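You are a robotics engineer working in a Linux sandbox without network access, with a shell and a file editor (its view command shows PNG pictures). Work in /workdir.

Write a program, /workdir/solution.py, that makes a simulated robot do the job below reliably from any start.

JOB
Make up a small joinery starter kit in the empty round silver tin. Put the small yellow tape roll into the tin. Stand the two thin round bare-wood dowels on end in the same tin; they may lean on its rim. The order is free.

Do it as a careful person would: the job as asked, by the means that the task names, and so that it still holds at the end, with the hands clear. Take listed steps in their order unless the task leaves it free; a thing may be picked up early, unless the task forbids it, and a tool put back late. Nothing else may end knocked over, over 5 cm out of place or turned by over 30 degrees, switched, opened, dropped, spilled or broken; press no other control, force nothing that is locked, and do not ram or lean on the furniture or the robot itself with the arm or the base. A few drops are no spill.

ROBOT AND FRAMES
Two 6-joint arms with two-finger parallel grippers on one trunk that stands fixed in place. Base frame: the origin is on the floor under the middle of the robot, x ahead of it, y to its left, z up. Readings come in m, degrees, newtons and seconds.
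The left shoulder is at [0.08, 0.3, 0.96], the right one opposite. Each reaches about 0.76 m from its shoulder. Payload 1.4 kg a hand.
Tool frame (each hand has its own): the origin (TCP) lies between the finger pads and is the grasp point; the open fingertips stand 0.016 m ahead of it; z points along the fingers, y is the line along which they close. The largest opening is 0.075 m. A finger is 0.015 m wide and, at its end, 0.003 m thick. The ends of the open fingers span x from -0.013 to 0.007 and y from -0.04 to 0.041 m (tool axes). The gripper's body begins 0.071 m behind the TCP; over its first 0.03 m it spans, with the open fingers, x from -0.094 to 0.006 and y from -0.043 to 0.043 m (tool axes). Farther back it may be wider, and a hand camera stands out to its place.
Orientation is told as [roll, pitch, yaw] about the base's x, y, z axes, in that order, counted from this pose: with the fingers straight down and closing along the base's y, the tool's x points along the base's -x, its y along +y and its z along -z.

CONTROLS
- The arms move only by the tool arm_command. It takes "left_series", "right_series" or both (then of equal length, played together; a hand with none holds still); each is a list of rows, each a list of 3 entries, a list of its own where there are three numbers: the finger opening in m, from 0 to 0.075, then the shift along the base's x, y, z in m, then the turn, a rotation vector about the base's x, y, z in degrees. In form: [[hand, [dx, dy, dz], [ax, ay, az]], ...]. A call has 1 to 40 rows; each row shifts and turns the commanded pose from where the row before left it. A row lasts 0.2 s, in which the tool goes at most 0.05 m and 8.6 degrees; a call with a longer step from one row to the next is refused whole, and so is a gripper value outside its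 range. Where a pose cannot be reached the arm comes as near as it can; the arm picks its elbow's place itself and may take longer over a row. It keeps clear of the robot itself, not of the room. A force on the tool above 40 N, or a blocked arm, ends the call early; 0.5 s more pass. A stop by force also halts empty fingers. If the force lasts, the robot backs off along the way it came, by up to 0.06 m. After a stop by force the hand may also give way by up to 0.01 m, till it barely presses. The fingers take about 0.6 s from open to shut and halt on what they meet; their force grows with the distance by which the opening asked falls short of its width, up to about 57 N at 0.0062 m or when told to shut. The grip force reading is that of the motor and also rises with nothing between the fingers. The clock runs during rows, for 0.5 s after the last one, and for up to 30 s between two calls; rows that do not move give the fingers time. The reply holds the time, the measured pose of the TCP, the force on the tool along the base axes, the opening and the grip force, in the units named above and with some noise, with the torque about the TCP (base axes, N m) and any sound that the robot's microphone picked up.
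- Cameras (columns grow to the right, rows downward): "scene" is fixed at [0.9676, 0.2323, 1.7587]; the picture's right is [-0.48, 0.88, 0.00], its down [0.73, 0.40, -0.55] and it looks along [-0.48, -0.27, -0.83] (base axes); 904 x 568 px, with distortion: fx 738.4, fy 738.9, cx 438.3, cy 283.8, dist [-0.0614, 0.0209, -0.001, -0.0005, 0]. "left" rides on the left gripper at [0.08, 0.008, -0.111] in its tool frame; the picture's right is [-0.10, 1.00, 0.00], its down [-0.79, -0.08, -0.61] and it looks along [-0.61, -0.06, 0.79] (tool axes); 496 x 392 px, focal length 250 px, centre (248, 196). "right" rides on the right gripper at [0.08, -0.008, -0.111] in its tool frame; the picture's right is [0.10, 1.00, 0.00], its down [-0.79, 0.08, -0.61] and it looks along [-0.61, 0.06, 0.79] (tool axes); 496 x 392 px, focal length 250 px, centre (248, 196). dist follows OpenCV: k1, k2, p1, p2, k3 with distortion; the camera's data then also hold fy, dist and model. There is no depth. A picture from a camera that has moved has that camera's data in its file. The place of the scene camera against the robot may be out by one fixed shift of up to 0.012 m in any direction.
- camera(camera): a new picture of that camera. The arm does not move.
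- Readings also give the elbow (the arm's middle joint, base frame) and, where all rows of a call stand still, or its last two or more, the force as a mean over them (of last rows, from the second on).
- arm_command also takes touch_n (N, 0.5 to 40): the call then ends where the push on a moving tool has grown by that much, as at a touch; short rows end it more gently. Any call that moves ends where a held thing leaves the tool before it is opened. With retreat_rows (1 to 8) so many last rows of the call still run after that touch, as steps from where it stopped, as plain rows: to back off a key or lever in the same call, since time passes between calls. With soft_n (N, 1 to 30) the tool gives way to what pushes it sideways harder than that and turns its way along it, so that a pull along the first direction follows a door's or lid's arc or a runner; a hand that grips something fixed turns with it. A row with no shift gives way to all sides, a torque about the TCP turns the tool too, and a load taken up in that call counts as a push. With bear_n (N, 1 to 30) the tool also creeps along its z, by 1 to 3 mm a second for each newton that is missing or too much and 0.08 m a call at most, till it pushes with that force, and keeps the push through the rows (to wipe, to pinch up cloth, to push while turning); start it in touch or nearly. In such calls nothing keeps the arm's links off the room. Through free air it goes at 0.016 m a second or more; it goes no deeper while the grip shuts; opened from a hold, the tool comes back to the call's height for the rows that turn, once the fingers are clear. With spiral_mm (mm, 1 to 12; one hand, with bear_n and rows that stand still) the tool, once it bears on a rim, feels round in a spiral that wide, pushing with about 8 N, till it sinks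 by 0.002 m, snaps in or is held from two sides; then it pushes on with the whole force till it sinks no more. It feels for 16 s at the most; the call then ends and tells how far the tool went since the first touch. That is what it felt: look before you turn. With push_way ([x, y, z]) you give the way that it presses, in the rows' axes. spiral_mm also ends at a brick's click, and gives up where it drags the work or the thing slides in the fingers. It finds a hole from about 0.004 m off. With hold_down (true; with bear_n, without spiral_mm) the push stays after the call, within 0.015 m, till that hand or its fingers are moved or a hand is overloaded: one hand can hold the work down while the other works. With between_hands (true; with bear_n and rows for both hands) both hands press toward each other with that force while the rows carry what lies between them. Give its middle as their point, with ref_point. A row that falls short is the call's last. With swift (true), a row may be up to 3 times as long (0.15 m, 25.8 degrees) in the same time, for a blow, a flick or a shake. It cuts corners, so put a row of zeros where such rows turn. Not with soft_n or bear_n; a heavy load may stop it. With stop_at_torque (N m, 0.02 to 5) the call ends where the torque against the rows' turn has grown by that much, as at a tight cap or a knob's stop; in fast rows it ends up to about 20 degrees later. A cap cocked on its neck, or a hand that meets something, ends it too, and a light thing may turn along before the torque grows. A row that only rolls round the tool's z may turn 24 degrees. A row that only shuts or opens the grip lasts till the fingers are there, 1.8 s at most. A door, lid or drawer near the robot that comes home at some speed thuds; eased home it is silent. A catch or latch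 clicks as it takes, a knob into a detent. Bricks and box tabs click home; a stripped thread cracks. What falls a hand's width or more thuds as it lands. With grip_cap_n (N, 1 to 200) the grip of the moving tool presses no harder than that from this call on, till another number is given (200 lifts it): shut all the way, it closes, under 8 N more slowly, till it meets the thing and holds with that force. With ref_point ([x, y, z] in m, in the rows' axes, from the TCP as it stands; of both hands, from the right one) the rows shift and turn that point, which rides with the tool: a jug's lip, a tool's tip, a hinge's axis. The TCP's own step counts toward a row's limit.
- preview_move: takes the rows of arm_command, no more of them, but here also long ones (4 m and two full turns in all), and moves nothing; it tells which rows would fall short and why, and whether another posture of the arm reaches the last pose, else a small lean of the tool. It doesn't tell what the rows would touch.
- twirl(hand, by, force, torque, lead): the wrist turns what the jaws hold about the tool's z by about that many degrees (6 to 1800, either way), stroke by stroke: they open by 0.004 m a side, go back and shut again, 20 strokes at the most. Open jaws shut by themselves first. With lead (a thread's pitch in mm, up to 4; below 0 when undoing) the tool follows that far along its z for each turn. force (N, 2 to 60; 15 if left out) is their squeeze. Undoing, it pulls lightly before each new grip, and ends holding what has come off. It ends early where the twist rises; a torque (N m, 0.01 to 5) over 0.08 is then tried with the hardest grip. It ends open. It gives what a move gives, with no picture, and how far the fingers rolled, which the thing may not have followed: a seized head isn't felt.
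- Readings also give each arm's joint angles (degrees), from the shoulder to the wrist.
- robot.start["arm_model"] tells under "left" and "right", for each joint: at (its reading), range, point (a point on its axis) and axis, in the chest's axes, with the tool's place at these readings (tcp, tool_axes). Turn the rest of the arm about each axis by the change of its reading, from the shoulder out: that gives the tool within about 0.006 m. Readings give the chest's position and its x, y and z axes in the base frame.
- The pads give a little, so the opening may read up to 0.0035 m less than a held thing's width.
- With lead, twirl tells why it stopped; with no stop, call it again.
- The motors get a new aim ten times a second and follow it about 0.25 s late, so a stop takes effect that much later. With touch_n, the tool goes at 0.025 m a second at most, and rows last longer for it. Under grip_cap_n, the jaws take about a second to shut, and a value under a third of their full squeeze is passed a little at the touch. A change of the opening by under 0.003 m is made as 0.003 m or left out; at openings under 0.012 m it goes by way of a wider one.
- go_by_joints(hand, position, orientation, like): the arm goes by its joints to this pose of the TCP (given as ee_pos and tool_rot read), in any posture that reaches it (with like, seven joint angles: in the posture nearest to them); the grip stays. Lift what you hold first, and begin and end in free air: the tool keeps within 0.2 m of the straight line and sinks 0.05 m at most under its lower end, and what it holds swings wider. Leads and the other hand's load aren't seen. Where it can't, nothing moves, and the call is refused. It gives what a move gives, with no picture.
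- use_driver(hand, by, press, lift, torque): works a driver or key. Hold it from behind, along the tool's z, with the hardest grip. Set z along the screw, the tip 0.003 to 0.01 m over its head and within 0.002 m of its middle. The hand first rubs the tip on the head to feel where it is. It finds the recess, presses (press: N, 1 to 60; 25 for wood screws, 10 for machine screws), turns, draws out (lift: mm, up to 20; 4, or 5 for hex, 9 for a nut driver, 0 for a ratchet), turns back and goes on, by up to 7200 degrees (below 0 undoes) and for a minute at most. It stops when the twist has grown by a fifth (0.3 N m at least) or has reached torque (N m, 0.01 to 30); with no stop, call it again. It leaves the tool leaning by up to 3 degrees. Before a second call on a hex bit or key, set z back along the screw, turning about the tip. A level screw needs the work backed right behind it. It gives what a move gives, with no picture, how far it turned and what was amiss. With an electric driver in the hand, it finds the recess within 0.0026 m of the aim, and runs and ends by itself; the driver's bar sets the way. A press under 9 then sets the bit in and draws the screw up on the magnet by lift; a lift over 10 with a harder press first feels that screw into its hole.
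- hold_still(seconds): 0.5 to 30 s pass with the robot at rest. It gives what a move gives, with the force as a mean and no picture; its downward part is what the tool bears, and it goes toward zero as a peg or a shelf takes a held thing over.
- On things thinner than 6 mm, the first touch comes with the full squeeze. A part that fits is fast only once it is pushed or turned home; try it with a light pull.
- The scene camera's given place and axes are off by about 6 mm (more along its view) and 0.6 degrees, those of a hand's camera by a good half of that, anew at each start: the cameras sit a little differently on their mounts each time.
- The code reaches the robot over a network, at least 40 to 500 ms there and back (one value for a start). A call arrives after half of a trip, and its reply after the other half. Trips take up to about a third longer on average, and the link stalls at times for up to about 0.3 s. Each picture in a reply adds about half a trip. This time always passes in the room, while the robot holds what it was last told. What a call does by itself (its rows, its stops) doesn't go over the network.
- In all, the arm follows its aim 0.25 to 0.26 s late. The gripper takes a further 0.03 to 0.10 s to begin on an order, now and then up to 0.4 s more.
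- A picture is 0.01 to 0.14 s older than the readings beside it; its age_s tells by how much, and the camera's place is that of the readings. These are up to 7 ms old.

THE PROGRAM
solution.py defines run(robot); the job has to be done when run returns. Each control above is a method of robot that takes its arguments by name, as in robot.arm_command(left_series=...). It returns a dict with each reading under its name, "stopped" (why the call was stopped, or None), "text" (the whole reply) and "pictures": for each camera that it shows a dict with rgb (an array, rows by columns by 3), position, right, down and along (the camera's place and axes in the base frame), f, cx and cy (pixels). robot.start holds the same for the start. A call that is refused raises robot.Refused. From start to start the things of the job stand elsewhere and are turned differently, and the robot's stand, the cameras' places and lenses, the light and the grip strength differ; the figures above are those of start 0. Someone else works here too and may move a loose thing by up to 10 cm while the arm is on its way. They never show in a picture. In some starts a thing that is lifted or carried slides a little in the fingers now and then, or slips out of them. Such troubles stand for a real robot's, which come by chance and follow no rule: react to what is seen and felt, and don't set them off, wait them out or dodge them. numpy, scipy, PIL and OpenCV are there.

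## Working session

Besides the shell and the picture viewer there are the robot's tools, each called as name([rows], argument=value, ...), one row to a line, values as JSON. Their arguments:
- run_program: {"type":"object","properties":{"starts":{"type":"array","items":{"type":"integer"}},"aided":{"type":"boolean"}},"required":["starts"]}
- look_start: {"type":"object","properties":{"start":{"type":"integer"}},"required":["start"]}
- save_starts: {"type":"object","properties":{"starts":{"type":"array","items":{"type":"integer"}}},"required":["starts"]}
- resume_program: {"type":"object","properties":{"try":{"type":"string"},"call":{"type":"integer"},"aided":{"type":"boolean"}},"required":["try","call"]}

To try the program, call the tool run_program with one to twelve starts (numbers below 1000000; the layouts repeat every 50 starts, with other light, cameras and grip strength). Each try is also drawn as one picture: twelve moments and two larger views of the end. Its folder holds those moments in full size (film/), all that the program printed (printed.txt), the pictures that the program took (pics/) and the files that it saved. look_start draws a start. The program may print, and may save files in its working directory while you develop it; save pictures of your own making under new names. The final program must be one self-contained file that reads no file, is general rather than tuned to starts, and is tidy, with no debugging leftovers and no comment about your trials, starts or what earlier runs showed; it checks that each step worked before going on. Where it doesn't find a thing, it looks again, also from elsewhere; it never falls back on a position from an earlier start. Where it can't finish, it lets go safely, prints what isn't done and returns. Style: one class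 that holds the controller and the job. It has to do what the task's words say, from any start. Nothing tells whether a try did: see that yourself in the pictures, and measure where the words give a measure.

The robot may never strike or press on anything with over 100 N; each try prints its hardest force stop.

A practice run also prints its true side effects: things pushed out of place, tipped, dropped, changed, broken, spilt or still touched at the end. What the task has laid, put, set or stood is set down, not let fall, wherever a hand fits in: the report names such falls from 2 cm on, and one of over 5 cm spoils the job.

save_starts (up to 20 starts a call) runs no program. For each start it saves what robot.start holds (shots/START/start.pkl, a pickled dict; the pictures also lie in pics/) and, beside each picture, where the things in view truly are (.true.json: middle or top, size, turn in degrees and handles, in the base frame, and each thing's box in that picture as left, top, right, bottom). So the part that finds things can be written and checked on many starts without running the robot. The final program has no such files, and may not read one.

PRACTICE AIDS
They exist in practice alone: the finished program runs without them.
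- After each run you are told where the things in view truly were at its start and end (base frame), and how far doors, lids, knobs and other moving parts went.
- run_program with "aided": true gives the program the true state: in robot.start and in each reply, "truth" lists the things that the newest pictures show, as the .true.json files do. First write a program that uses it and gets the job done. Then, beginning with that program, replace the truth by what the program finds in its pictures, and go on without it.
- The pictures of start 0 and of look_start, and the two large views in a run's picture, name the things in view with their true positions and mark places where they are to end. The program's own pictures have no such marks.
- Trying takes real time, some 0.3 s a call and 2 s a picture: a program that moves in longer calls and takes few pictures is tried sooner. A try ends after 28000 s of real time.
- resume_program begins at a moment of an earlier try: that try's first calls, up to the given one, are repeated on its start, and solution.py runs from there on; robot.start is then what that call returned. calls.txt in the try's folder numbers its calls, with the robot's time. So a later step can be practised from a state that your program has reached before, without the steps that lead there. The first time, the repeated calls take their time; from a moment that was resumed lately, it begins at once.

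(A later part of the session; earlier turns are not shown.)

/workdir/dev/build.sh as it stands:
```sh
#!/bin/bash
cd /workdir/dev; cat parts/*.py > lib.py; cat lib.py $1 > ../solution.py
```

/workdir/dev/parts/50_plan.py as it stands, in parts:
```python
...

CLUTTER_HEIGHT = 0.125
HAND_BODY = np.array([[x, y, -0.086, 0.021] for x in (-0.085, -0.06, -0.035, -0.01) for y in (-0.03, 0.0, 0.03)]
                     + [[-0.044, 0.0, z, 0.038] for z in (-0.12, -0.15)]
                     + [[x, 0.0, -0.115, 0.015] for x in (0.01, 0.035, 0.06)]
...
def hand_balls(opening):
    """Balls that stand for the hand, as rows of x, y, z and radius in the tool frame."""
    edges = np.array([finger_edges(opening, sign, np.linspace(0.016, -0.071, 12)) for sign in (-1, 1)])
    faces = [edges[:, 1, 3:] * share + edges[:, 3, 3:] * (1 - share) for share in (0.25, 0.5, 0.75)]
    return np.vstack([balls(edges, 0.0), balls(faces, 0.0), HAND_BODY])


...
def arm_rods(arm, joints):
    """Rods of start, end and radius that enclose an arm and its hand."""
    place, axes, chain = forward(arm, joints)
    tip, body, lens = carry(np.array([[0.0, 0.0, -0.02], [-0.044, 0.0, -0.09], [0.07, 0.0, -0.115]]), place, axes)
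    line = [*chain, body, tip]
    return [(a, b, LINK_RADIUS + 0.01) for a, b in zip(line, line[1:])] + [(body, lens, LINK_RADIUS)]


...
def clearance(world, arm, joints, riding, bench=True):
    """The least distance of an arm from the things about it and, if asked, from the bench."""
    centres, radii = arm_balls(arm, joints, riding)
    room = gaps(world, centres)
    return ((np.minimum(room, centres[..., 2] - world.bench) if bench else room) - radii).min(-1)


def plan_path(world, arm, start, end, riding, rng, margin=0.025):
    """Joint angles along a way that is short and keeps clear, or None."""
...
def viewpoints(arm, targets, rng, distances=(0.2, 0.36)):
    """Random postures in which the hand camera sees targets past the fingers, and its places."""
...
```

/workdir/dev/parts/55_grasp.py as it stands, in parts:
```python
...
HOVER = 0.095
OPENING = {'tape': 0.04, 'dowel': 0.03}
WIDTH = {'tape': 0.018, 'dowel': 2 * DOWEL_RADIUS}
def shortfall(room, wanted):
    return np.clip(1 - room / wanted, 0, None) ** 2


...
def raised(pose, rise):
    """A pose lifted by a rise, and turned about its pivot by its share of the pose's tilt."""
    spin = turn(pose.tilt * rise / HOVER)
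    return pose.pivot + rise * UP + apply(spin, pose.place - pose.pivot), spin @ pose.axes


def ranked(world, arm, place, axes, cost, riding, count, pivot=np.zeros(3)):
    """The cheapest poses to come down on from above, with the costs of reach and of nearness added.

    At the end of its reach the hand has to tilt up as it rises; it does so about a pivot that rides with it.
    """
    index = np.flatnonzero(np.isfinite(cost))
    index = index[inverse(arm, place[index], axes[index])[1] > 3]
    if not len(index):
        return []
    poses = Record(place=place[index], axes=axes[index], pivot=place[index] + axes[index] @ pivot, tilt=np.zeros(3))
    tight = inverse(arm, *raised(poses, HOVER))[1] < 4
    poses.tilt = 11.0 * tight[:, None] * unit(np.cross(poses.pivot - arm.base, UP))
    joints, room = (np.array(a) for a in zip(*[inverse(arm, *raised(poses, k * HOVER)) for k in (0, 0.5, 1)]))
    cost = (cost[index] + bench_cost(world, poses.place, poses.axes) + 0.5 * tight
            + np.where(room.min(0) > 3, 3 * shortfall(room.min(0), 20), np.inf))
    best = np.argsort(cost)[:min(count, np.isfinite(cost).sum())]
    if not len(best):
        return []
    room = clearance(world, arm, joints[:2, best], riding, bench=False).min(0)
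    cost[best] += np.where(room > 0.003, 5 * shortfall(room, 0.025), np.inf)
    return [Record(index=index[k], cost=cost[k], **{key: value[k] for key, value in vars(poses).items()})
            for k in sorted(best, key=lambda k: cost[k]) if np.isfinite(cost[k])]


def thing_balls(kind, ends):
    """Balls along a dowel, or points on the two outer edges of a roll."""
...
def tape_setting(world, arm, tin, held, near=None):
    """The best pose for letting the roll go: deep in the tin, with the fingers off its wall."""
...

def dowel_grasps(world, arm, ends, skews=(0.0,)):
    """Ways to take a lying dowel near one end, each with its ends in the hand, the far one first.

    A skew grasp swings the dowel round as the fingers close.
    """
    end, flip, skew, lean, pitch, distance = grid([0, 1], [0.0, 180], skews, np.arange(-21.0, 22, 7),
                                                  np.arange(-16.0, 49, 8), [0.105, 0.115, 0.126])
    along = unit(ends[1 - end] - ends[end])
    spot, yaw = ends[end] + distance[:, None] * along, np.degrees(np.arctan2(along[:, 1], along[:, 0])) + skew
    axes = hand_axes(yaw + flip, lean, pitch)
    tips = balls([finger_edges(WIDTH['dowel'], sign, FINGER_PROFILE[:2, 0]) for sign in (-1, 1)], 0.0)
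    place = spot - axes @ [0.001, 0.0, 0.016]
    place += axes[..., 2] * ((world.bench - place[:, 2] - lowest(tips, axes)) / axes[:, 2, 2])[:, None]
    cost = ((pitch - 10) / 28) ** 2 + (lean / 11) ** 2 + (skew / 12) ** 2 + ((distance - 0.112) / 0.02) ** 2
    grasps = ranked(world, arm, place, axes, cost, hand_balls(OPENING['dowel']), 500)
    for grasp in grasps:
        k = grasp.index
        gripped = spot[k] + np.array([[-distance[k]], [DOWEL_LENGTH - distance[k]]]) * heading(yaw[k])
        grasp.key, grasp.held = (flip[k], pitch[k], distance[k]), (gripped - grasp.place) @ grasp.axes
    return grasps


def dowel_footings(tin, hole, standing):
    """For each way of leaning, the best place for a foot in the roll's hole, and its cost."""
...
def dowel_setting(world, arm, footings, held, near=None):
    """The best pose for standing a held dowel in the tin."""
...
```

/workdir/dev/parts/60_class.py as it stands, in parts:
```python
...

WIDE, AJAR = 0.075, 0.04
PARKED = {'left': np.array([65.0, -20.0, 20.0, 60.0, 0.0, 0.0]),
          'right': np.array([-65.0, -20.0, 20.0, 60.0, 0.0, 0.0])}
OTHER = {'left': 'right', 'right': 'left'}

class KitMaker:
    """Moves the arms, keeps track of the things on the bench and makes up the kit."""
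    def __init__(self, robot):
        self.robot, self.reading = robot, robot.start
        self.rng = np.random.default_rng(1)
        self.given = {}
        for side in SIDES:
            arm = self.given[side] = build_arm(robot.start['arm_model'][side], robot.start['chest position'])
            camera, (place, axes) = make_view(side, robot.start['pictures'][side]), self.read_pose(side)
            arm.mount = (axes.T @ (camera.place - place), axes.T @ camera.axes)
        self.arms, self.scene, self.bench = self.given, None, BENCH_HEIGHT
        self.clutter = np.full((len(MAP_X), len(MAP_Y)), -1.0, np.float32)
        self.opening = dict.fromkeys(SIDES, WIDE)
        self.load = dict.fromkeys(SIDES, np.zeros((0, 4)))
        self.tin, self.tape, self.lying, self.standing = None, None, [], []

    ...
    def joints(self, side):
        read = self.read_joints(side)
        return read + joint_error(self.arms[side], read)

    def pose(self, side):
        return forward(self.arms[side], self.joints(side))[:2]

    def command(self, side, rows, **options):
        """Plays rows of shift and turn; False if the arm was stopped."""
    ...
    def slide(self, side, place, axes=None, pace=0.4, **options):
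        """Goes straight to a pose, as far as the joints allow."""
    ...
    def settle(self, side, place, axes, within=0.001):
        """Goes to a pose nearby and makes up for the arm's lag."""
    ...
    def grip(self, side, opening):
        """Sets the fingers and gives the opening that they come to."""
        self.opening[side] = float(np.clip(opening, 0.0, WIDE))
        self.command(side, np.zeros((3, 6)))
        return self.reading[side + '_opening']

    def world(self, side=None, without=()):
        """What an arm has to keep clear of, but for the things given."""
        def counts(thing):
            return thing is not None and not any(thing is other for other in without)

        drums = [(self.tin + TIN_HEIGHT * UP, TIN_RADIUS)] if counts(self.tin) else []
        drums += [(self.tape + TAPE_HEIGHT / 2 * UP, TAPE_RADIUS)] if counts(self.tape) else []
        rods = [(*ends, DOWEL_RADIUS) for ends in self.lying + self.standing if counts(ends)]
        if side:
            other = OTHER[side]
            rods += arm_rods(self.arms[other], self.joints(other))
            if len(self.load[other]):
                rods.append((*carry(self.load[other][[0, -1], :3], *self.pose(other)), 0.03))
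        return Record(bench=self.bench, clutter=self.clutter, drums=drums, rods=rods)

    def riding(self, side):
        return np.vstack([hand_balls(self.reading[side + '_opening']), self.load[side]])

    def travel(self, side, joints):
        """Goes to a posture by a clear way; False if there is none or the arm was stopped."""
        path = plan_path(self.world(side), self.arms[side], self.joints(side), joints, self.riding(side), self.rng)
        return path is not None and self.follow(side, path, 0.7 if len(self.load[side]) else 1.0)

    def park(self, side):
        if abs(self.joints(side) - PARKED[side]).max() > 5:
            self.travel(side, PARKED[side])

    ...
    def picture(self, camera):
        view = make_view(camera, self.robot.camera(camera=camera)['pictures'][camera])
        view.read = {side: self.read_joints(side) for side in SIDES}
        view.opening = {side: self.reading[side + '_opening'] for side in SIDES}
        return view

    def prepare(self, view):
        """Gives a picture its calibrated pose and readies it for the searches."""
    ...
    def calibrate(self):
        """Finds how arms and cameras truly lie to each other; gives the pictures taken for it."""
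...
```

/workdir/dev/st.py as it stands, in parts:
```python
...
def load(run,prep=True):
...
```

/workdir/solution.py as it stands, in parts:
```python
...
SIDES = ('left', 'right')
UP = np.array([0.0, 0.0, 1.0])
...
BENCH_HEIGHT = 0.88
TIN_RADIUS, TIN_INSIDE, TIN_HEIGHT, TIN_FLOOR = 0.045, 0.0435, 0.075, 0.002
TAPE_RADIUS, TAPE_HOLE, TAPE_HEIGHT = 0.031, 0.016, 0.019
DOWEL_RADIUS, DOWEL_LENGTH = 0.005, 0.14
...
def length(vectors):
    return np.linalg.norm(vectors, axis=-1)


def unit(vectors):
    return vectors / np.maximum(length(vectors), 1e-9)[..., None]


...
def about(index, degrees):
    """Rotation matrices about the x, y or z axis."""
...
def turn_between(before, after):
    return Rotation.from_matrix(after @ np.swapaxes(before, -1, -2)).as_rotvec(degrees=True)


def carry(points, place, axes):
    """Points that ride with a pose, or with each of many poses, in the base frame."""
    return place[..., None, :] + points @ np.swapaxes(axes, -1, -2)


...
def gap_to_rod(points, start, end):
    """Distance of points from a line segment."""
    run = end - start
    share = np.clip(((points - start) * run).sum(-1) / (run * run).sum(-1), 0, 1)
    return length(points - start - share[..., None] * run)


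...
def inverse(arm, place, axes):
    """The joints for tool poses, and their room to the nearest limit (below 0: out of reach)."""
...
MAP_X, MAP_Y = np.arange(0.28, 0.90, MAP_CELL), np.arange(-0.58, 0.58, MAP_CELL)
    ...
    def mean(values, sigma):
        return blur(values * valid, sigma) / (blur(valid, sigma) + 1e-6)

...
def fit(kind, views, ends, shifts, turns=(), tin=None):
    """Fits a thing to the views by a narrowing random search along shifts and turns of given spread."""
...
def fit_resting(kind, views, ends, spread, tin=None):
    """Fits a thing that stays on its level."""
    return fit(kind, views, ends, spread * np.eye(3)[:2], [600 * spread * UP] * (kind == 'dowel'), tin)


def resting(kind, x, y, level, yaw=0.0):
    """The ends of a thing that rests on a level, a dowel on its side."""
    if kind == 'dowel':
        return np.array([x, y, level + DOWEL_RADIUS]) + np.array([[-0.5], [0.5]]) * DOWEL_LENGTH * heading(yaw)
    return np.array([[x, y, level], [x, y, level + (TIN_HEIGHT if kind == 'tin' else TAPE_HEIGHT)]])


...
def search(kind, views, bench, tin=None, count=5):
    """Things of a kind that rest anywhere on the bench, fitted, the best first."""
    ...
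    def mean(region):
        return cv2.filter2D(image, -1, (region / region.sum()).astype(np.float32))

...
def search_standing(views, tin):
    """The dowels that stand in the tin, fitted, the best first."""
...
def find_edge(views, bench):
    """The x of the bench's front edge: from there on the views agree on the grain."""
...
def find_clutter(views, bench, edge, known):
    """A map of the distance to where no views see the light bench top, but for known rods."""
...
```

```bash
cd /workdir/dev; python3 - <<'E'
p='parts/60_class.py';s=open(p).read()
s=s.replace("WIDE, AJAR = 0.075, 0.04\n","WIDE = 0.075\n")
s=s.replace("self.arms, self.scene, self.bench = self.given, None, BENCH_HEIGHT\n","self.arms, self.scene, self.bench, self.edge = self.given, None, BENCH_HEIGHT, None\n")
s=s.replace("self.clutter = np.full((len(MAP_X), len(MAP_Y)), -1.0, np.float32)","self.clutter = ALL_CLUTTER")
s=s.replace("self.tin, self.tape, self.lying, self.standing = None, None, [], []","self.tin, self.tape_inside, self.standing = None, None, []\n        self.loose = {'tape': [], 'dowel': []}")
a=s.index("    def world(");b=s.index("    def riding(")
s=s[:a]+'''    def world(self, side=None, without=()):
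        """What an arm has to keep clear of, but for the things given; with its side, the other arm too."""
        def others(things):
            return [ends for ends in things if ends is not None and not any(ends is one for one in without)]

        drums = ([(ends[1], TIN_RADIUS) for ends in others([self.tin])]
                 + [(ends[1], TAPE_RADIUS) for ends in others(self.loose['tape'])])
        rods = [(*ends, DOWEL_RADIUS) for ends in others(self.loose['dowel'] + self.standing)]
        if side:
            other = OTHER[side]
            rods += arm_rods(self.arms[other], self.joints(other))
            if len(self.load[other]):
                points = carry(self.load[other][:, :3], *self.pose(other))
                rods.append((points[0], points[length(points - points[0]).argmax()], 0.02))
        return Record(bench=self.bench, clutter=self.clutter, drums=drums, rods=rods)

'''+s[b:]
s=s.replace('''        path = plan_path(self.world(side), self.arms[side], self.joints(side), joints, self.riding(side), self.rng)
''','''        path = plan_path(self.world(side), self.arms[side], self.joints(side), joints, self.riding(side), self.rng)
''')
s+='''
    # ------------------------------------------------------------ looking

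    def look(self, *cameras):
        return [self.prepare(self.picture(camera)) for camera in cameras]

    def watch(self, side, target, count=1):
        """Pictures of a spot from different viewpoints of a hand's camera, high over all things."""
        arm, world, views = self.arms[side], self.world(side), []
        world.clutter = ALL_CLUTTER
        postures, lenses = viewpoints(arm, np.tile(target, (5000, 1)), self.rng, (0.2, 0.45))
        sight = unit(lenses - target)
        cost = (length(lenses - target) / 0.08 + np.degrees(np.arccos(sight[:, 2])) / 12
                + abs(postures - self.joints(side)).max(-1) / 100)
        line = target + sight[:, None] * np.linspace(0.03, 0.3, 10)[:, None]
        for start, end, radius in arm_rods(self.arms[OTHER[side]], self.joints(OTHER[side])):
            cost += 3 * shortfall(gap_to_rod(line, start, end).min(-1), radius + 0.02)
        cost[clearance(world, arm, postures, self.riding(side)) < 0.025] = np.inf
        for _ in range(count + 2):
            if len(views) == count or not np.isfinite(cost).any():
                break
            best = cost.argmin()
            cost += 4 * shortfall(length(sight - sight[best]), 0.8)
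            if self.travel(side, postures[best]):
                self.command(side, np.zeros((1, 6)))
                views += self.look(side)
        return views

    def find_tin(self, views):
        """Updates the tin's place, and that of what is in it; False if it is not in the pictures."""
        near = None if self.tin is None else fit_resting('tin', views, self.tin, 0.004)
        found = [near] if near and near.score > 0.55 else search('tin', views, self.bench)
        if not found:
            return False
        self.tin = found[0].ends
        return True

    def look_into_tin(self, views):
        """Updates where the roll lies in the tin and how the dowels stand there."""
        inside = resting('tape', *self.tin[0, :2], self.bench + TIN_FLOOR)
        tape = fit('tape', views, inside, 0.007 * np.eye(3)[:2], tin=self.tin[0])
        self.tape_inside = tape.ends if tape.found and length(tape.ends[0] - inside[0]) < 0.02 else None
        self.standing = [one.ends for one in search_standing(views, self.tin[0])[:2]]

    def survey(self):
        """Finds all things anew, and looks again from elsewhere while one is missing."""
        views = []
        for attempt in range(3):
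            for side in SIDES:
                self.park(side)
            views += self.look('scene')
            for side, across in zip(SIDES, (1, -1)):
                for y in (0.3, 0.15, 0.0):
                    offset = attempt * self.rng.uniform(-0.06, 0.06, 2)
                    views += self.watch(side, np.array([self.edge + 0.12 + offset[0], across * y + offset[1], self.bench]))
                self.park(side)
            if not self.find_tin(views):
                continue
            self.standing = []
            for kind in self.loose:
                things = [one.ends for one in search(kind, views, self.bench, self.tin[0])]
                self.loose[kind] = [ends for ends in things if length((ends.mean(0) - self.tin[0])[:2]) > TIN_RADIUS]
            self.loose['tape'], self.loose['dowel'] = self.loose['tape'][:1], self.loose['dowel'][:2]
            if self.loose['tape'] and len(self.loose['dowel']) == 2:
                self.tape_inside = None
                return
            nearer = min(SIDES, key=lambda side: length(self.tin[0] - self.arms[side].base))
            closer = self.watch(nearer, self.tin.mean(0), 2)
            self.park(nearer)
            views += closer
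            self.look_into_tin(views)
            if (self.loose['tape'] or self.tape_inside is not None) and len(self.loose['dowel'] + self.standing) >= 2:
                return

    # ------------------------------------------------------------ planning

    def footings(self):
        hole = self.tin[0] + TIN_FLOOR * UP if self.tape_inside is None else self.tape_inside[0]
        return dowel_footings(self.tin, hole, self.standing)

    def setter(self, side, kind, ends=None):
        """A function that gives the best pose for setting a thing into the tin from its ends in the hand."""
        arm = self.arms[side]
        if kind == 'tape':
            world = self.world(without=[ends, self.tin])
            return lambda held, near=None: tape_setting(world, arm, self.tin, held, near)
        world, footings = self.world(without=[ends]), self.footings()
        return lambda held, near=None: dowel_setting(world, arm, footings, held, near)

    def grasps(self, side, kind, ends, original):
        world = self.world(without=[original])
        return (tape_grasps if kind == 'tape' else dowel_grasps)(world, self.arms[side], ends)

    def plan(self, kind, ends):
        """The best way to take a thing: straight to the tin, or to a handier place on the bench first."""
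        setters, known = {side: self.setter(side, kind, ends) for side in SIDES}, {}

        def direct(lying):
            best = Record(cost=np.inf)
            for side in SIDES:
                for grasp in self.grasps(side, kind, lying, ends):
                    if grasp.cost >= best.cost:
                        break
                    if (side, grasp.key) not in known:
                        setting = setters[side](grasp.held)
                        known[side, grasp.key] = setting.cost if setting else np.inf
                    if grasp.cost + known[side, grasp.key] < best.cost:
                        best = Record(cost=grasp.cost + known[side, grasp.key], side=side, grasp=grasp, aside=None)
            return best

        best = direct(ends)
        for side in SIDES:
            for grasp in self.grasps(side, kind, ends, ends)[:1]:
                if grasp.cost + DETOUR >= best.cost:
                    continue
                for spot in self.spots(side, kind, grasp, ends)[:30]:
                    cost = grasp.cost + DETOUR + spot.cost + direct(carry(grasp.held, spot.place, spot.axes)).cost
                    if cost < best.cost:
                        best = Record(cost=cost, side=side, grasp=grasp, aside=spot)
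        best.kind, best.ends = kind, ends
        return best

    def spots(self, side, kind, grasp, ends):
        """Poses for laying a thing down on the free bench as it was taken."""
        spin = about(2, self.rng.uniform(-180, 180, 1500))
        middle = self.rng.uniform([self.edge + 0.04, -0.36, 0], [self.edge + 0.2, 0.36, 0], (1500, 3))
        axes = spin @ grasp.axes
        place = (middle - axes @ grasp.held.mean(0)) * [1, 1, 0] + grasp.place[2] * UP
        riding = thing_balls(kind, grasp.held)
        on_bench = carry(riding[:, :3], place, axes)[..., 0].min(-1) > self.edge + 0.02
        spots = ranked(self.world(without=[ends]), self.arms[side], place, axes, np.where(on_bench, 0.0, np.inf),
                       np.vstack([hand_balls(OPENING[kind]), riding]), 300)
        return sorted(spots, key=lambda spot: max(spot.cost, 1.0) + self.rng.uniform())

    # ------------------------------------------------------------ handling

    def hover(self, side, pose):
        self.park(OTHER[side])
        return self.travel(side, inverse(self.arms[side], *raised(pose, HOVER))[0])

    def holds(self, side):
        """Whether the fingers still have something between them."""
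        if self.reading[side + '_opening'] < 0.004:
            self.load[side] = np.zeros((0, 4))
        return len(self.load[side]) > 0

    def take(self, side, kind, ends, grasp):
        """Grips a thing, checking its place on the way down, and lifts it."""
        self.grip(side, OPENING[kind])
        if not self.hover(side, grasp):
            return False
        seen = ends
        for rise in (HOVER, 0.03):
            self.settle(side, *raised(grasp, rise), within=0.003)
            now = fit_resting(kind, self.look(side), seen, 0.003, self.tin[0])
            if not now.found or length(now.ends - seen).max() > 0.012:
                self.slide(side, *raised(grasp, HOVER))
                return False
            grasp, seen = moved_with(grasp, seen, now.ends), now.ends
        press = 0.003 if kind == 'dowel' else 0.0
        self.settle(side, *raised(grasp, 0.02))
        self.slide(side, grasp.place - press * UP, grasp.axes, pace=0.2)
        gripped = False
        if self.pose(side)[0][2] < grasp.place[2] + 0.006:
            gripped = abs(self.grip(side, 0.0) - WIDTH[kind]) < 0.4 * WIDTH[kind]
        if gripped:
            self.load[side] = thing_balls(kind, grasp.held)
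            self.loose[kind] = [other for other in self.loose[kind] if other is not ends]
        else:
            self.grip(side, OPENING[kind])
        self.slide(side, *raised(grasp, 0.03))
        self.slide(side, *raised(grasp, HOVER))
        return self.holds(side)

    def lay_down(self, side, kind, spot):
        """Sets what the hand holds on the bench and lets go."""
        if self.hover(side, spot) and self.holds(side):
            self.settle(side, *raised(spot, 0.02))
            self.slide(side, spot.place - 0.001 * UP, spot.axes, pace=0.2)
            self.grip(side, OPENING[kind])
            self.load[side] = np.zeros((0, 4))
            self.slide(side, *raised(spot, 0.03))
            self.slide(side, *raised(spot, HOVER))

    def find_in_hand(self, side, kind, held, views):
        """The ends of a held thing in the tool frame, where the pictures show it; else None."""
        place, axes = self.pose(side)
        fits = [fit(kind, views, carry(held, place, axes), axes.T * np.array([[0.004], [0.001], [0.004]]) * wide,
                    axes.T * np.array([[1.0], [4.0], [1.0]]) * wide, self.tin[0]) for wide in (1, 3)]
        best = max(fits, key=lambda one: one.score)
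        return (best.ends - place) @ axes if best.found else None

    def deliver(self, side, kind, held):
        """Brings a held thing over the tin, looks at both and sets it in; False if it did not."""
        other, near = OTHER[side], None
        for _ in range(6):
            setting = self.setter(side, kind)(held, near)
            if setting is None or not self.holds(side):
                return False
            if not self.hover(side, setting):
                continue
            place, near = self.pose(side)
            target = (carry(held, place, near).mean(0) + self.tin[0]) / 2
            views = self.watch(other, target, 2) + self.look('scene', side)
            if not self.holds(side) or not self.find_tin(views):
                continue
            seen = self.find_in_hand(side, kind, held, views)
            if seen is None:
                continue
            held, self.load[side] = seen, thing_balls(kind, seen)
            if kind == 'dowel' and self.tape_inside is not None:
                tape = fit_resting('tape', views, self.tape_inside, 0.004, self.tin[0])
                self.tape_inside = tape.ends if tape.found else self.tape_inside
            setting = self.setter(side, kind)(held, near)
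            if setting is None:
                return False
            above = raised(setting, HOVER)
            if length(above[0] - place) < 0.04 and length(turn_between(near, above[1])) < 20:
                if (self.set_tape if kind == 'tape' else self.set_dowel)(side, held, setting):
                    return True
        return False

    def come_down(self, side, setting):
        """Lowers the hand to a pose in stages, till it touches; gives the height by which it falls short."""
        for rise in (HOVER, 0.06, 0.03):
            self.settle(side, *raised(setting, rise), within=0.0015)
        self.slide(side, setting.place, setting.axes, pace=0.2)
        return self.pose(side)[0][2] - setting.place[2]

    def set_tape(self, side, held, setting):
        short = self.come_down(side, setting)
        done = short < 0.008
        if done:
            self.grip(side, self.reading[side + '_opening'] + 0.008)
            self.load[side] = np.zeros((0, 4))
        for rise in (0.03, 0.06, HOVER):
            self.slide(side, *raised(setting, rise))
        return done

    def set_dowel(self, side, held, setting):
        self.come_down(side, setting)
        seen = self.find_in_hand(side, 'dowel', held, self.look('scene', *SIDES))
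        place, axes = self.pose(side)
        if seen is None or carry(seen, place, axes)[0, 2] > self.bench + TIN_FLOOR + 0.01:
            for rise in (0.03, 0.06, HOVER):
                self.slide(side, *raised(setting, rise))
            return False
        self.grip(side, 0.025)
        self.load[side] = np.zeros((0, 4))
        self.slide(side, place - 0.04 * axes[:, 2])
        self.standing.append(carry(seen, place, axes))
        return True

    # ------------------------------------------------------------ the job

    def get_ready(self):
        views = self.calibrate()
        self.edge = find_edge(views, self.bench)
        self.survey()
        known = [(*ends, radius) for things, radius in
                 [([self.tin], TIN_RADIUS), (self.loose['tape'], TAPE_RADIUS), (self.loose['dowel'], DOWEL_RADIUS)]
                 for ends in things if ends is not None]
        self.clutter = find_clutter(views, self.bench, self.edge, known)

    def work(self):
        for _ in range(14):
            kind = 'tape' if self.loose['tape'] else 'dowel'
            plans = [self.plan(kind, ends) for ends in self.loose[kind]]
            plan = min(plans, key=lambda plan: plan.cost, default=None)
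            if plan is None or not np.isfinite(plan.cost):
                return
            if self.take(plan.side, kind, plan.ends, plan.grasp):
                if plan.aside:
                    self.lay_down(plan.side, kind, plan.aside)
                elif not self.deliver(plan.side, kind, plan.grasp.held) and self.holds(plan.side):
                    self.lay_down(plan.side, kind, plan.grasp)
            self.survey()
'''
s=s.replace("OTHER = {","DETOUR = 8.0\nOTHER = {")
open(p,'w').write(s)
p='parts/50_plan.py';s=open(p).read()
s=s.replace("CLUTTER_HEIGHT = 0.125\n","CLUTTER_HEIGHT = 0.125\nALL_CLUTTER = np.full((len(MAP_X), len(MAP_Y)), -1.0, np.float32)\n")
open(p,'w').write(s)
p='parts/55_grasp.py';s=open(p).read()
s=s.replace("def dowel_grasps(world, arm, ends, skews=(0.0,)):","def dowel_grasps(world, arm, ends):").replace("[0.0, 180], skews, np.arange(-21.0, 22, 7),\n                                                  np.arange","[0.0, 180], np.arange(-24.0, 25, 12),\n                                                  np.arange(-21.0, 22, 7), np.arange")
s=s.replace('''def ranked(''','''def moved_with(pose, before, after):
    """A pose that follows a resting thing from one place to another."""
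    runs = [complex(*(ends[1] - ends[0])[:2].round(6)) + 1e-9 for ends in (before, after)]
    spin = about(2, np.degrees(np.angle(runs[1] / runs[0])))
    place, pivot = (after.mean(0) + spin @ (point - before.mean(0)) for point in (pose.place, pose.pivot))
    return Record(**{**vars(pose), 'place': place, 'pivot': pivot, 'axes': spin @ pose.axes})


def ranked(''')
open(p,'w').write(s)
E
cat > dev_run.py <<'E'


import pickle, time, os, traceback
np.set_printoptions(precision=3, suppress=True, linewidth=200)
def mm(a): return np.round(np.asarray(a) * 1e3, 1).tolist()
def brief(a):
    if isinstance(a, np.ndarray): return str(np.round(a, 3).tolist()).replace(' ', '') if a.size <= 9 else 'arr'
    if isinstance(a, Record): return 'R(' + ','.join(k + '=' + brief(v) for k, v in vars(a).items() if k in ('cost', 'side', 'key', 'fall', 'room', 'score', 'aside', 'grasp', 'name', 'held')) + ')'
    if isinstance(a, (list, tuple)): return '[' + ','.join(brief(x) for x in a) + ']'
    if isinstance(a, (float, np.floating)): return '%.4g' % a
    return str(a)
class Tap:
    def __init__(s, robot, log):
        s.robot, s.start, s.log, s.n, s.pics, s.truth = robot, robot.start, log, 0, 0, {}
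    def __getattr__(s, name):
        def call(**k):
            r = getattr(s.robot, name)(**k); s.n += 1
            if name == 'camera':
                s.truth = r.get('truth'); s.log('  #%d pic %s' % (s.n, k['camera']), ' '.join('%s%s t%s' % (t['name'].split()[-1], t['centre'], t.get('tilt')) for t in (s.truth or []) if t['name'].split()[-1] in ('tape', 'tin', 'dowel')).replace(', ', ','))
            else:
                side = 'left' if 'left_series' in k else 'right' if 'right_series' in k else k.get('hand', 'left')
                odd = {x: r[x] for x in r if not x.startswith(('left_', 'right_', 'chest')) and x not in ('text', 'time', 'truth', 'pictures', 'stopped') and 'allow a turn' not in x}
                s.log('  #%d t%.0f %s %d' % (s.n, r['time'], side[0], len(k.get(side + '_series', []))), r[side + '_ee_pos'], 'F', r[side + '_force'], 'op', r[side + '_opening'], r[side + '_grasp_force'], r['stopped'] or '', odd or '')
                if r['stopped'] or odd: s.log('! #%d' % s.n, r['stopped'] or '', odd or '')
            return r
        return call
def run(robot):
    f = open('trace.txt', 'w')
    def log(*a): print(*a, file=f, flush=True)
    tap = Tap(robot, log)
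    k = KitMaker(tap)
    snaps = []
    def wrap(name, args=True):
        orig = getattr(KitMaker, name)
        def fn(*a, **kw):
            if name not in QUIET: log('>', name, '#%d' % tap.n, ' '.join(brief(x) for x in a if not (isinstance(x, list) and x and hasattr(x[0], 'rgb'))))
            if name in SNAP: snap(name, a)
            t = time.process_time(); r = orig(k, *a, **kw)
            if name == 'settle':
                p, R = k.pose(a[0]); log('  settled', mm(p - a[1]), turn_between(a[2], R).round(1))
            elif name == 'look':
                for v in r: allviews.append((tap.n, v))
            elif name == 'survey':
                log('< survey #%d' % tap.n, 'tin', brief(k.tin[0]) if k.tin is not None else None, 'tape', [brief(e[0]) for e in k.loose['tape']], 'in', None if k.tape_inside is None else mm(k.tape_inside[0] - k.tin[0]), 'lying', [brief(e.mean(0)) for e in k.loose['dowel']], 'standing', [(mm(e[0] - k.tin[0]), round(np.degrees(np.arccos(unit(e[1] - e[0])[2])))) for e in k.standing], 'cpu %.0f' % (time.process_time() - t))
            elif name == 'calibrate': pass
            else: log('<', name, '#%d' % tap.n, brief(r), 'cpu %.1f' % (time.process_time() - t))
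            return r
        setattr(k, name, fn)
    def snap(name, a):
        d = {x: v for x, v in vars(k).items() if not callable(v) and x != 'robot'}
        d['reading'] = {x: v for x, v in d['reading'].items() if x != 'pictures'}
        a = [[slim(v) for v in x] if isinstance(x, list) and x and hasattr(x[0], 'rgb') else x for x in a]
        os.makedirs('snap', exist_ok=True); pickle.dump((d, a, tap.truth), open('snap/%03d_%s.pkl' % (tap.n, name), 'wb'))
    def slim(v): return Record(**{x: y for x, y in vars(v).items() if x not in ('light', 'red', 'yellow', 'warmth', 'wood', 'free')})
    allviews = []
    QUIET = ('settle', 'look'); SNAP = ('plan', 'find_in_hand', 'look_into_tin', 'find_tin', 'set_tape', 'set_dowel')
    for name in ('settle', 'look', 'survey', 'plan', 'take', 'lay_down', 'deliver', 'find_in_hand', 'find_tin', 'come_down', 'set_tape', 'set_dowel', 'look_into_tin', 'hover', 'grip'):
        if hasattr(KitMaker, name): wrap(name)
    g = globals()
    for name in ('search', 'search_standing', 'fit_resting'):
        def mk(name, orig):
            def fn(*a, **kw):
                depth[0] += 1; r = orig(*a, **kw); depth[0] -= 1
                if depth[0] == 0: log('   ', name, a[0] if isinstance(a[0], str) else '', [(brief(x.ends.mean(0)), round(float(x.score), 2)) for x in (r if isinstance(r, list) else [r])])
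                return r
            return fn
        g.setdefault('_o_' + name, g[name]); g[name] = mk(name, g['_o_' + name])
    depth = [0]
    try:
        if RESUME:
            d, a, _ = pickle.load(open(RESUME, 'rb')); d.pop('reading'); k.__dict__.update(d); k.work()
        elif hasattr(k, 'make_kit'): k.make_kit()
        else:
            k.get_ready(); k.work()
    except Exception:
        log(traceback.format_exc()); print(traceback.format_exc()[-400:])
    pickle.dump([(n, slim(v)) for n, v in allviews], open('views.pkl', 'wb'))
    print('cpu %.0f' % time.process_time(), 'in', k.tape_inside is not None, 'standing', len(k.standing))
RESUME = None
E
./build.sh dev_run.py; python3 -c "import ast;ast.parse(open('/workdir/solution.py').read())"; df -h /workdir | tail -1; du -sh ../runs
```

```text
/dev/vda        252G  2.0G   80G   3% /
577M	../runs
```

run_program(starts=[7], aided=true)

```text
start 7: the program ran to its end; ended at 883 s after 550 calls; force stops 0; side effects: none; picture: runs/006_start7/film.png
truly, at the start (base frame, m): insulating tape middle [0.504, -0.29, 0.889], turned 127.0 degrees; scrap tin middle [0.477, -0.112, 0.918], turned -111.0 degrees; beech dowel middle [0.435, 0.143, 0.885], turned -152.0 degrees; beech dowel middle [0.576, 0.069, 0.885], turned 125.0 degrees; pencil middle [0.445, -0.45, 0.884], turned -90.0 degrees; blast gate middle [0.419, 0.53, 0.64], slid to 0.0 (shut 0.0, open 0.07); meter switch middle [0.695, -0.359, 0.91], slid to 0.0 (shut 0.0, open 0.012); moisture meter middle [0.695, -0.406, 0.893], turned -90.0 degrees
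truly, at the end (base frame, m): insulating tape middle [0.479, -0.11, 0.893], turned -153.0 degrees; scrap tin middle [0.477, -0.112, 0.918], turned -111.0 degrees; beech dowel middle [0.432, 0.138, 0.885], turned -153.0 degrees; beech dowel middle [0.57, 0.069, 0.885], turned 127.0 degrees; pencil middle [0.445, -0.45, 0.884], turned -90.0 degrees
truly, parts that move: blast gate slides from 0 (shut) to 70 (open) mm: 0 at the start, 0 to 0 on the way, 0 at the end; meter switch slides from 0 (shut) to 12 (open) mm: 0 at the start, 0 to 0 on the way, 0 at the end; fence lock turns from 0 (shut) to 90 (open) degrees: 0 at the start, 0 to 0 on the way, 0 at the end; sander fence slides from 0 (shut) to 60 (open) mm: 0 at the start, 0 to 0 on the way, 0 at the end; sanding disc turns from 0 (shut) to 360 (open) degrees: 0 at the start, 0 to 0 on the way, 0 at the end
cpu 84 in False standing 0
```

```bash
cd /workdir/runs/006_start7; awk '/< survey/{f=1} f' trace.txt | cut -c1-230 | head -150
```

```text
< survey #147 tin [0.477,-0.115,0.883] tape ['[0.504,-0.293,0.883]'] in None lying ['[0.435,0.139,0.888]', '[0.575,0.066,0.888]'] standing [] cpu 5
> plan #147 tape [[0.504,-0.293,0.883],[0.504,-0.293,0.902]]
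< plan #147 R(cost=2.825,side=right,grasp=R(cost=0,key=[1,22],held=[[0.005,-0.022,0.022],[-0.003,-0.022,0.005]]),aside=None) cpu 0.8
> take #147 right tape [[0.504,-0.293,0.883],[0.504,-0.293,0.902]] R(cost=0,key=[1,22],held=[[0.005,-0.022,0.022],[-0.003,-0.022,0.005]])
> grip #147 right 0.04
  #148 t243 r 3 [0.169, -0.5383, 1.0477] F [1.1, 1.0, 2.5] op 0.0399 0.1  
< grip #148 0.0399 cpu 0.0
> hover #148 right R(cost=0,key=[1,22],held=[[0.005,-0.022,0.022],[-0.003,-0.022,0.005]])
  #149 t246 r 12 [0.4966, -0.2708, 0.9956] F [-8.6, -1.0, -4.8] op 0.0399 0.1  
< hover #149 True cpu 0.0
  #150 t247 r 1 [0.4982, -0.2679, 1.0005] F [-10.2, -1.4, -4.7] op 0.0399 0.1  
  settled [1.0, -0.4, 0.6] [ 0.2  0.  -0.1]
  #151 pic right tape[0.504,-0.29,0.889] t0 tin[0.477,-0.112,0.918] t0 dowel[0.435,0.143,0.885] t0 dowel[0.576,0.069,0.885] t0
    fit_resting tape [('[0.504,-0.293,0.892]', 0.68)]
  #152 t248 r 5 [0.4971, -0.2666, 0.9341] F [5.9, 1.0, 1.8] op 0.0399 0.1  
  settled [0.6, 0.7, -0.7] [0.1 0.7 0. ]
  #153 pic right tape[0.504,-0.29,0.889] t0 tin[0.477,-0.112,0.918] t0 dowel[0.435,0.143,0.885] t0 dowel[0.576,0.069,0.885] t0
    fit_resting tape [('[0.505,-0.293,0.892]', 0.72)]
  #154 t250 r 1 [0.4971, -0.2657, 0.924] F [8.1, -1.3, 2.2] op 0.0399 0.1  
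  #155 t250 r 1 [0.498, -0.2657, 0.9237] F [-1.2, -0.2, -1.4] op 0.0399 0.1  
  #156 t251 r 1 [0.4981, -0.2667, 0.9238] F [0.5, -0.7, -0.8] op 0.0399 0.1  
  #157 t252 r 1 [0.4982, -0.2672, 0.9237] F [-3.7, -0.7, -2.6] op 0.0399 0.1  
  #158 t253 r 1 [0.498, -0.2662, 0.9242] F [-3.3, -0.6, -2.9] op 0.0399 0.2  
  settled [0.1, 0.7, -0.7] [-0.1  0.  -0.1]
  #159 t254 r 3 [0.4985, -0.2672, 0.9133] F [2.4, 0.1, 1.7] op 0.0399 0.1  
> grip #159 right 0.04
  #160 t255 r 3 [0.4984, -0.2672, 0.9133] F [3.0, 0.5, 0.6] op 0.0399 0.1  
< grip #160 0.0399 cpu 0.0
  #161 t256 r 2 [0.4962, -0.268, 0.9285] F [4.9, 1.3, 0.6] op 0.0399 0.1  
  #162 t258 r 5 [0.4995, -0.2668, 1.0046] F [-4.2, 0.4, -2.4] op 0.0399 0.0  
< take #162 False cpu 0.1
> survey #162 
  #163 t261 r 12 [0.175, -0.539, 1.0401] F [3.1, -2.5, 3.8] op 0.0399 0.1  
  #164 pic scene tape[0.504,-0.29,0.889] t0 tin[0.477,-0.112,0.918] t0 dowel[0.435,0.143,0.885] t0 dowel[0.576,0.069,0.885] t0
  #165 t264 l 10 [0.4371, 0.314, 1.0569] F [-6.8, -1.4, -4.4] op 0.075 0.0  
  #166 t265 l 1 [0.4371, 0.3137, 1.057] F [-4.8, -0.2, -2.9] op 0.075 0.0  
  #167 pic left tape[0.504,-0.29,0.889] t0 tin[0.477,-0.112,0.918] t0 dowel[0.435,0.143,0.885] t0 dowel[0.576,0.069,0.885] t0
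  #168 t267 l 4 [0.4098, 0.1844, 1.0852] F [2.2, -0.4, 1.7] op 0.075 0.2  
  #169 t268 l 1 [0.4097, 0.1841, 1.0852] F [3.2, 0.5, 2.3] op 0.075 0.0  
  #170 pic left tape[0.504,-0.29,0.889] t0 tin[0.477,-0.112,0.918] t0 dowel[0.435,0.143,0.885] t0 dowel[0.576,0.069,0.885] t0
  #171 t269 l 4 [0.4179, 0.0599, 1.0652] F [2.3, -1.0, 1.4] op 0.075 0.0  
  #172 t270 l 1 [0.4182, 0.0586, 1.0653] F [-0.7, 1.3, -0.4] op 0.075 0.1  
  #173 pic left tape[0.504,-0.29,0.889] t0 tin[0.477,-0.112,0.918] t0 dowel[0.435,0.143,0.885] t0 dowel[0.576,0.069,0.885] t0
  #174 t274 l 15 [0.161, 0.5166, 1.0307] F [3.1, 3.1, 3.9] op 0.075 0.1  
  #175 t277 r 10 [0.4611, -0.3159, 1.0547] F [1.4, -0.5, 1.7] op 0.0399 0.0  
  #176 t278 r 1 [0.4611, -0.3154, 1.0546] F [-2.0, 0.6, -1.7] op 0.0399 0.1  
  #177 pic right tape[0.504,-0.29,0.889] t0 tin[0.477,-0.112,0.918] t0 dowel[0.435,0.143,0.885] t0 dowel[0.576,0.069,0.885] t0
  #178 t280 r 5 [0.4554, -0.1922, 1.0556] F [-2.7, -0.9, -2.2] op 0.0399 0.0  
  #179 t281 r 1 [0.4554, -0.1923, 1.0557] F [-0.2, -0.5, 0.0] op 0.0399 0.1  
  #180 pic right tape[0.504,-0.29,0.889] t0 tin[0.477,-0.112,0.918] t0 dowel[0.435,0.143,0.885] t0 dowel[0.576,0.069,0.885] t0
  #181 t283 r 5 [0.4265, -0.0247, 1.064] F [0.9, 0.1, 0.6] op 0.0399 0.1  
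  #182 t284 r 1 [0.4261, -0.0244, 1.0641] F [3.0, 2.7, 0.9] op 0.0399 0.0  
  #183 pic right tape[0.504,-0.29,0.889] t0 tin[0.477,-0.112,0.918] t0 dowel[0.435,0.143,0.885] t0 dowel[0.576,0.069,0.885] t0
  #184 t288 r 17 [0.174, -0.5397, 1.0458] F [2.1, 0.7, 0.4] op 0.0399 0.0  
> find_tin #184 
    fit_resting tin [('[0.477,-0.114,0.92]', 0.81)]
< find_tin #184 True cpu 0.2
    search tape [('[0.505,-0.293,0.892]', 0.6)]
    search dowel [('[0.576,0.066,0.888]', 0.85), ('[0.436,0.14,0.888]', 0.81), ('[0.886,0.249,0.888]', 0.5)]
< survey #184 tin [0.477,-0.114,0.883] tape ['[0.505,-0.293,0.883]'] in None lying ['[0.576,0.066,0.888]', '[0.436,0.14,0.888]'] standing [] cpu 4
> plan #184 tape [[0.505,-0.293,0.883],[0.505,-0.293,0.902]]
< plan #184 R(cost=2.825,side=right,grasp=R(cost=0,key=[-1,22],held=[[0.005,0.022,0.022],[-0.003,0.022,0.005]]),aside=None) cpu 0.8
> take #184 right tape [[0.505,-0.293,0.883],[0.505,-0.293,0.902]] R(cost=0,key=[-1,22],held=[[0.005,0.022,0.022],[-0.003,0.022,0.005]])
> grip #184 right 0.04
  #185 t293 r 3 [0.1736, -0.5397, 1.0456] F [0.9, 0.3, 2.7] op 0.0399 0.0  
< grip #185 0.0399 cpu 0.0
> hover #185 right R(cost=0,key=[-1,22],held=[[0.005,0.022,0.022],[-0.003,0.022,0.005]])
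  #186 t296 r 11 [0.4924, -0.3102, 1.0015] F [-8.4, -0.5, -3.8] op 0.0399 0.1  
< hover #186 True cpu 0.0
  #187 t297 r 1 [0.4972, -0.3076, 0.9996] F [-5.7, -1.2, -3.2] op 0.0399 0.0  
  settled [0.9, 0.5, -0.4] [ 0.3 -0.3 -0. ]
  #188 pic right tape[0.504,-0.29,0.889] t0 tin[0.477,-0.112,0.918] t0 dowel[0.435,0.143,0.885] t0 dowel[0.576,0.069,0.885] t0
    fit_resting tape [('[0.505,-0.292,0.892]', 0.69)]
  #189 t299 r 5 [0.4979, -0.3081, 0.9381] F [1.9, -0.7, 2.1] op 0.0399 0.0  
  #190 t299 r 1 [0.4941, -0.3077, 0.9295] F [3.3, -0.7, 0.5] op 0.0399 0.0  
  #191 t300 r 1 [0.4942, -0.3079, 0.9299] F [5.0, -0.4, -1.2] op 0.0399 0.0  
  #192 t301 r 1 [0.495, -0.3073, 0.9322] F [-0.3, -0.7, -1.4] op 0.0399 0.1  
  settled [-0.5, 0.2, -2.7] [-0.1  0.3  0. ]
  #193 pic right tape[0.504,-0.29,0.889] t0 tin[0.477,-0.112,0.918] t0 dowel[0.435,0.143,0.885] t0 dowel[0.576,0.069,0.885] t0
    fit_resting tape [('[0.506,-0.293,0.892]', 0.72)]
  #194 t302 r 1 [0.4995, -0.3082, 0.9322] F [9.6, 0.3, 1.4] op 0.0399 0.0  
  #195 t303 r 1 [0.4956, -0.3074, 0.9258] F [6.3, -0.5, 2.5] op 0.0399 0.0  
  #196 t304 r 1 [0.4951, -0.3076, 0.9249] F [-0.5, -0.4, -0.5] op 0.0399 0.0  
  #197 t305 r 1 [0.4952, -0.3078, 0.9249] F [-3.8, 0.1, -2.7] op 0.0399 0.1  
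  #198 t306 r 1 [0.4961, -0.3083, 0.9258] F [-4.4, 0.8, -1.3] op 0.0399 0.0  
  settled [-0.1, -0.1, 0.8] [ 0.1 -0.2  0.1]
  #199 t307 r 3 [0.4993, -0.3076, 0.9129] F [0.7, -0.3, 1.7] op 0.0399 0.1  
> grip #199 right 0.04
  #200 t308 r 3 [0.4993, -0.3079, 0.9123] F [-0.2, -0.6, 1.9] op 0.0399 0.0  
< grip #200 0.0399 cpu 0.0
  #201 t309 r 2 [0.4939, -0.3076, 0.9229] F [-7.4, -1.3, -3.5] op 0.0399 0.2  
  #202 t311 r 5 [0.4994, -0.3092, 1.0066] F [-8.1, 0.0, -3.0] op 0.0399 0.0  
< take #202 False cpu 0.1
> survey #202 
  #203 t314 r 11 [0.1715, -0.5438, 1.0405] F [1.9, 1.4, -0.4] op 0.0399 0.0  
  #204 pic scene tape[0.504,-0.29,0.889] t0 tin[0.477,-0.112,0.918] t0 dowel[0.435,0.143,0.885] t0 dowel[0.576,0.069,0.885] t0
  #205 t320 l 25 [0.4271, 0.3073, 1.0638] F [-3.6, 0.2, -3.5] op 0.075 0.0  
  #206 t321 l 1 [0.4271, 0.3073, 1.0639] F [-2.6, 0.6, -2.3] op 0.075 0.0  
  #207 pic left tape[0.504,-0.29,0.889] t0 tin[0.477,-0.112,0.918] t0 dowel[0.435,0.143,0.885] t0 dowel[0.576,0.069,0.885] t0
  #208 t323 l 4 [0.421, 0.1745, 1.0623] F [0.7, -0.2, 1.0] op 0.075 0.0  
  #209 t324 l 1 [0.421, 0.1745, 1.0623] F [-2.1, 1.8, -1.8] op 0.075 0.1  
  #210 pic left tape[0.504,-0.29,0.889] t0 tin[0.477,-0.112,0.918] t0 dowel[0.435,0.143,0.885] t0 dowel[0.576,0.069,0.885] t0
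  #211 t325 l 5 [0.3853, 0.0474, 1.0925] F [-3.4, 5.6, -4.9] op 0.075 0.0  
  #212 t326 l 1 [0.3852, 0.047, 1.093] F [-3.6, 4.2, -3.0] op 0.075 0.1  
  #213 pic left tape[0.504,-0.29,0.889] t0 tin[0.477,-0.112,0.918] t0 dowel[0.435,0.143,0.885] t0 dowel[0.576,0.069,0.885] t0
  #214 t332 l 26 [0.1574, 0.5185, 1.0305] F [1.3, 3.1, 4.3] op 0.075 0.1  
  #215 t335 r 10 [0.4587, -0.2997, 1.0562] F [1.7, -0.2, -0.2] op 0.0399 0.1  
  #216 t336 r 1 [0.4587, -0.2993, 1.0561] F [-1.6, -0.1, -0.8] op 0.0399 0.1  
  #217 pic right tape[0.504,-0.29,0.889] t0 tin[0.477,-0.112,0.918] t0 dowel[0.435,0.143,0.885] t0 dowel[0.576,0.069,0.885] t0
  #218 t338 r 4 [0.4542, -0.1614, 1.0672] F [2.0, 0.0, 2.1] op 0.0399 0.0  
  #219 t339 r 1 [0.4543, -0.1616, 1.0671] F [-1.9, -0.1, -1.0] op 0.0399 0.1  
  #220 pic right tape[0.504,-0.29,0.889] t0 tin[0.477,-0.112,0.918] t0 dowel[0.435,0.143,0.885] t0 dowel[0.576,0.069,0.885] t0
  #221 t341 r 5 [0.4358, -0.0479, 1.0645] F [2.1, 0.8, 2.0] op 0.0399 0.2  
  #222 t342 r 1 [0.4357, -0.0479, 1.0645] F [3.1, 1.0, 1.8] op 0.0399 0.1  
  #223 pic right tape[0.504,-0.29,0.889] t0 tin[0.477,-0.112,0.918] t0 dowel[0.435,0.143,0.885] t0 dowel[0.576,0.069,0.885] t0
  #224 t346 r 16 [0.1698, -0.5375, 1.0429] F [2.2, -2.7, 2.2] op 0.0399 0.0  
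> find_tin #224 
    fit_resting tin [('[0.477,-0.115,0.92]', 0.8)]
< find_tin #224 True cpu 0.2
    search tape [('[0.505,-0.293,0.892]', 0.54)]
    search dowel [('[0.435,0.14,0.888]', 0.81), ('[0.575,0.067,0.888]', 0.8), ('[0.883,0.247,0.888]', 0.46), ('[0.84,0.203,0.888]', 0.38)]
< survey #224 tin [0.477,-0.115,0.883] tape ['[0.505,-0.293,0.883]'] in None lying ['[0.435,0.14,0.888]', '[0.575,0.067,0.888]'] standing [] cpu 4
> plan #224 tape [[0.505,-0.293,0.883],[0.505,-0.293,0.902]]
< plan #224 R(cost=2.825,side=right,grasp=R(cost=0,key=[-1,22],held=[[0.005,0.022,0.022],[-0.003,0.022,0.005]]),aside=None) cpu 0.8
> take #224 right tape [[0.505,-0.293,0.883],[0.505,-0.293,0.902]] R(cost=0,key=[-1,22],held=[[0.005,0.022,0.022],[-0.003,0.022,0.005]])
> grip #224 right 0.04
  #225 t351 r 3 [0.1695, -0.5375, 1.0427] F [1.1, -0.6, 1.5] op 0.0399 0.1  
< grip #225 0.0399 cpu 0.0
> hover #225 right R(cost=0,key=[-1,22],held=[[0.005,0.022,0.022],[-0.003,0.022,0.005]])
  #226 t354 r 11 [0.4923, -0.3085, 1.0013] F [-8.8, -1.0, -4.4] op 0.0399 0.0  
< hover #226 True cpu 0.0
  settled [-1.2, -2.3, 1.3] [ 0.3 -0.6  0.3]
  #227 pic right tape[0.504,-0.29,0.889] t0 tin[0.477,-0.112,0.918] t0 dowel[0.435,0.143,0.885] t0 dowel[0.576,0.069,0.885] t0
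    fit_resting tape [('[0.505,-0.293,0.892]', 0.69)]
  #228 t356 r 5 [0.4958, -0.3065, 0.939] F [-0.5, -0.7, 0.9] op 0.0399 0.1  
  #229 t357 r 1 [0.4928, -0.3067, 0.9317] F [6.0, 0.4, 2.6] op 0.0399 0.1  
  #230 t358 r 1 [0.4916, -0.3063, 0.9287] F [0.0, -0.6, 0.0] op 0.0399 0.0  
  #231 t358 r 1 [0.4919, -0.3066, 0.9317] F [1.5, 1.0, -0.1] op 0.0399 0.0  
  #232 t359 r 1 [0.4931, -0.3059, 0.9366] F [2.8, -0.2, -1.3] op 0.0399 0.0  
  settled [0.4, 0.8, 1.6] [-0.  -0.3  0.1]
  #233 pic right tape[0.504,-0.29,0.889] t0 tin[0.477,-0.112,0.918] t0 dowel[0.435,0.143,0.885] t0 dowel[0.576,0.069,0.885] t0
    fit_resting tape [('[0.506,-0.293,0.892]', 0.71)]
  #234 t360 r 1 [0.4954, -0.3063, 0.9327] F [3.8, 0.0, 3.7] op 0.0399 0.0  
  #235 t361 r 1 [0.4947, -0.3059, 0.9293] F [0.7, 0.4, 0.9] op 0.0399 0.0  
  #236 t362 r 1 [0.4937, -0.306, 0.9248] F [0.9, -0.4, 2.7] op 0.0399 0.1  
  settled [-0.6, 0.2, -0.2] [ 0.2 -0.   0. ]
  #237 t363 r 3 [0.494, -0.3059, 0.9029] F [-3.5, -1.1, -0.5] op 0.0399 0.3  
> grip #237 right 0
  #238 t365 r 3 [0.4942, -0.3059, 0.903] F [0.3, -1.0, 0.7] op 0.0153 51.1  
< grip #238 0.0153 cpu 0.0
```

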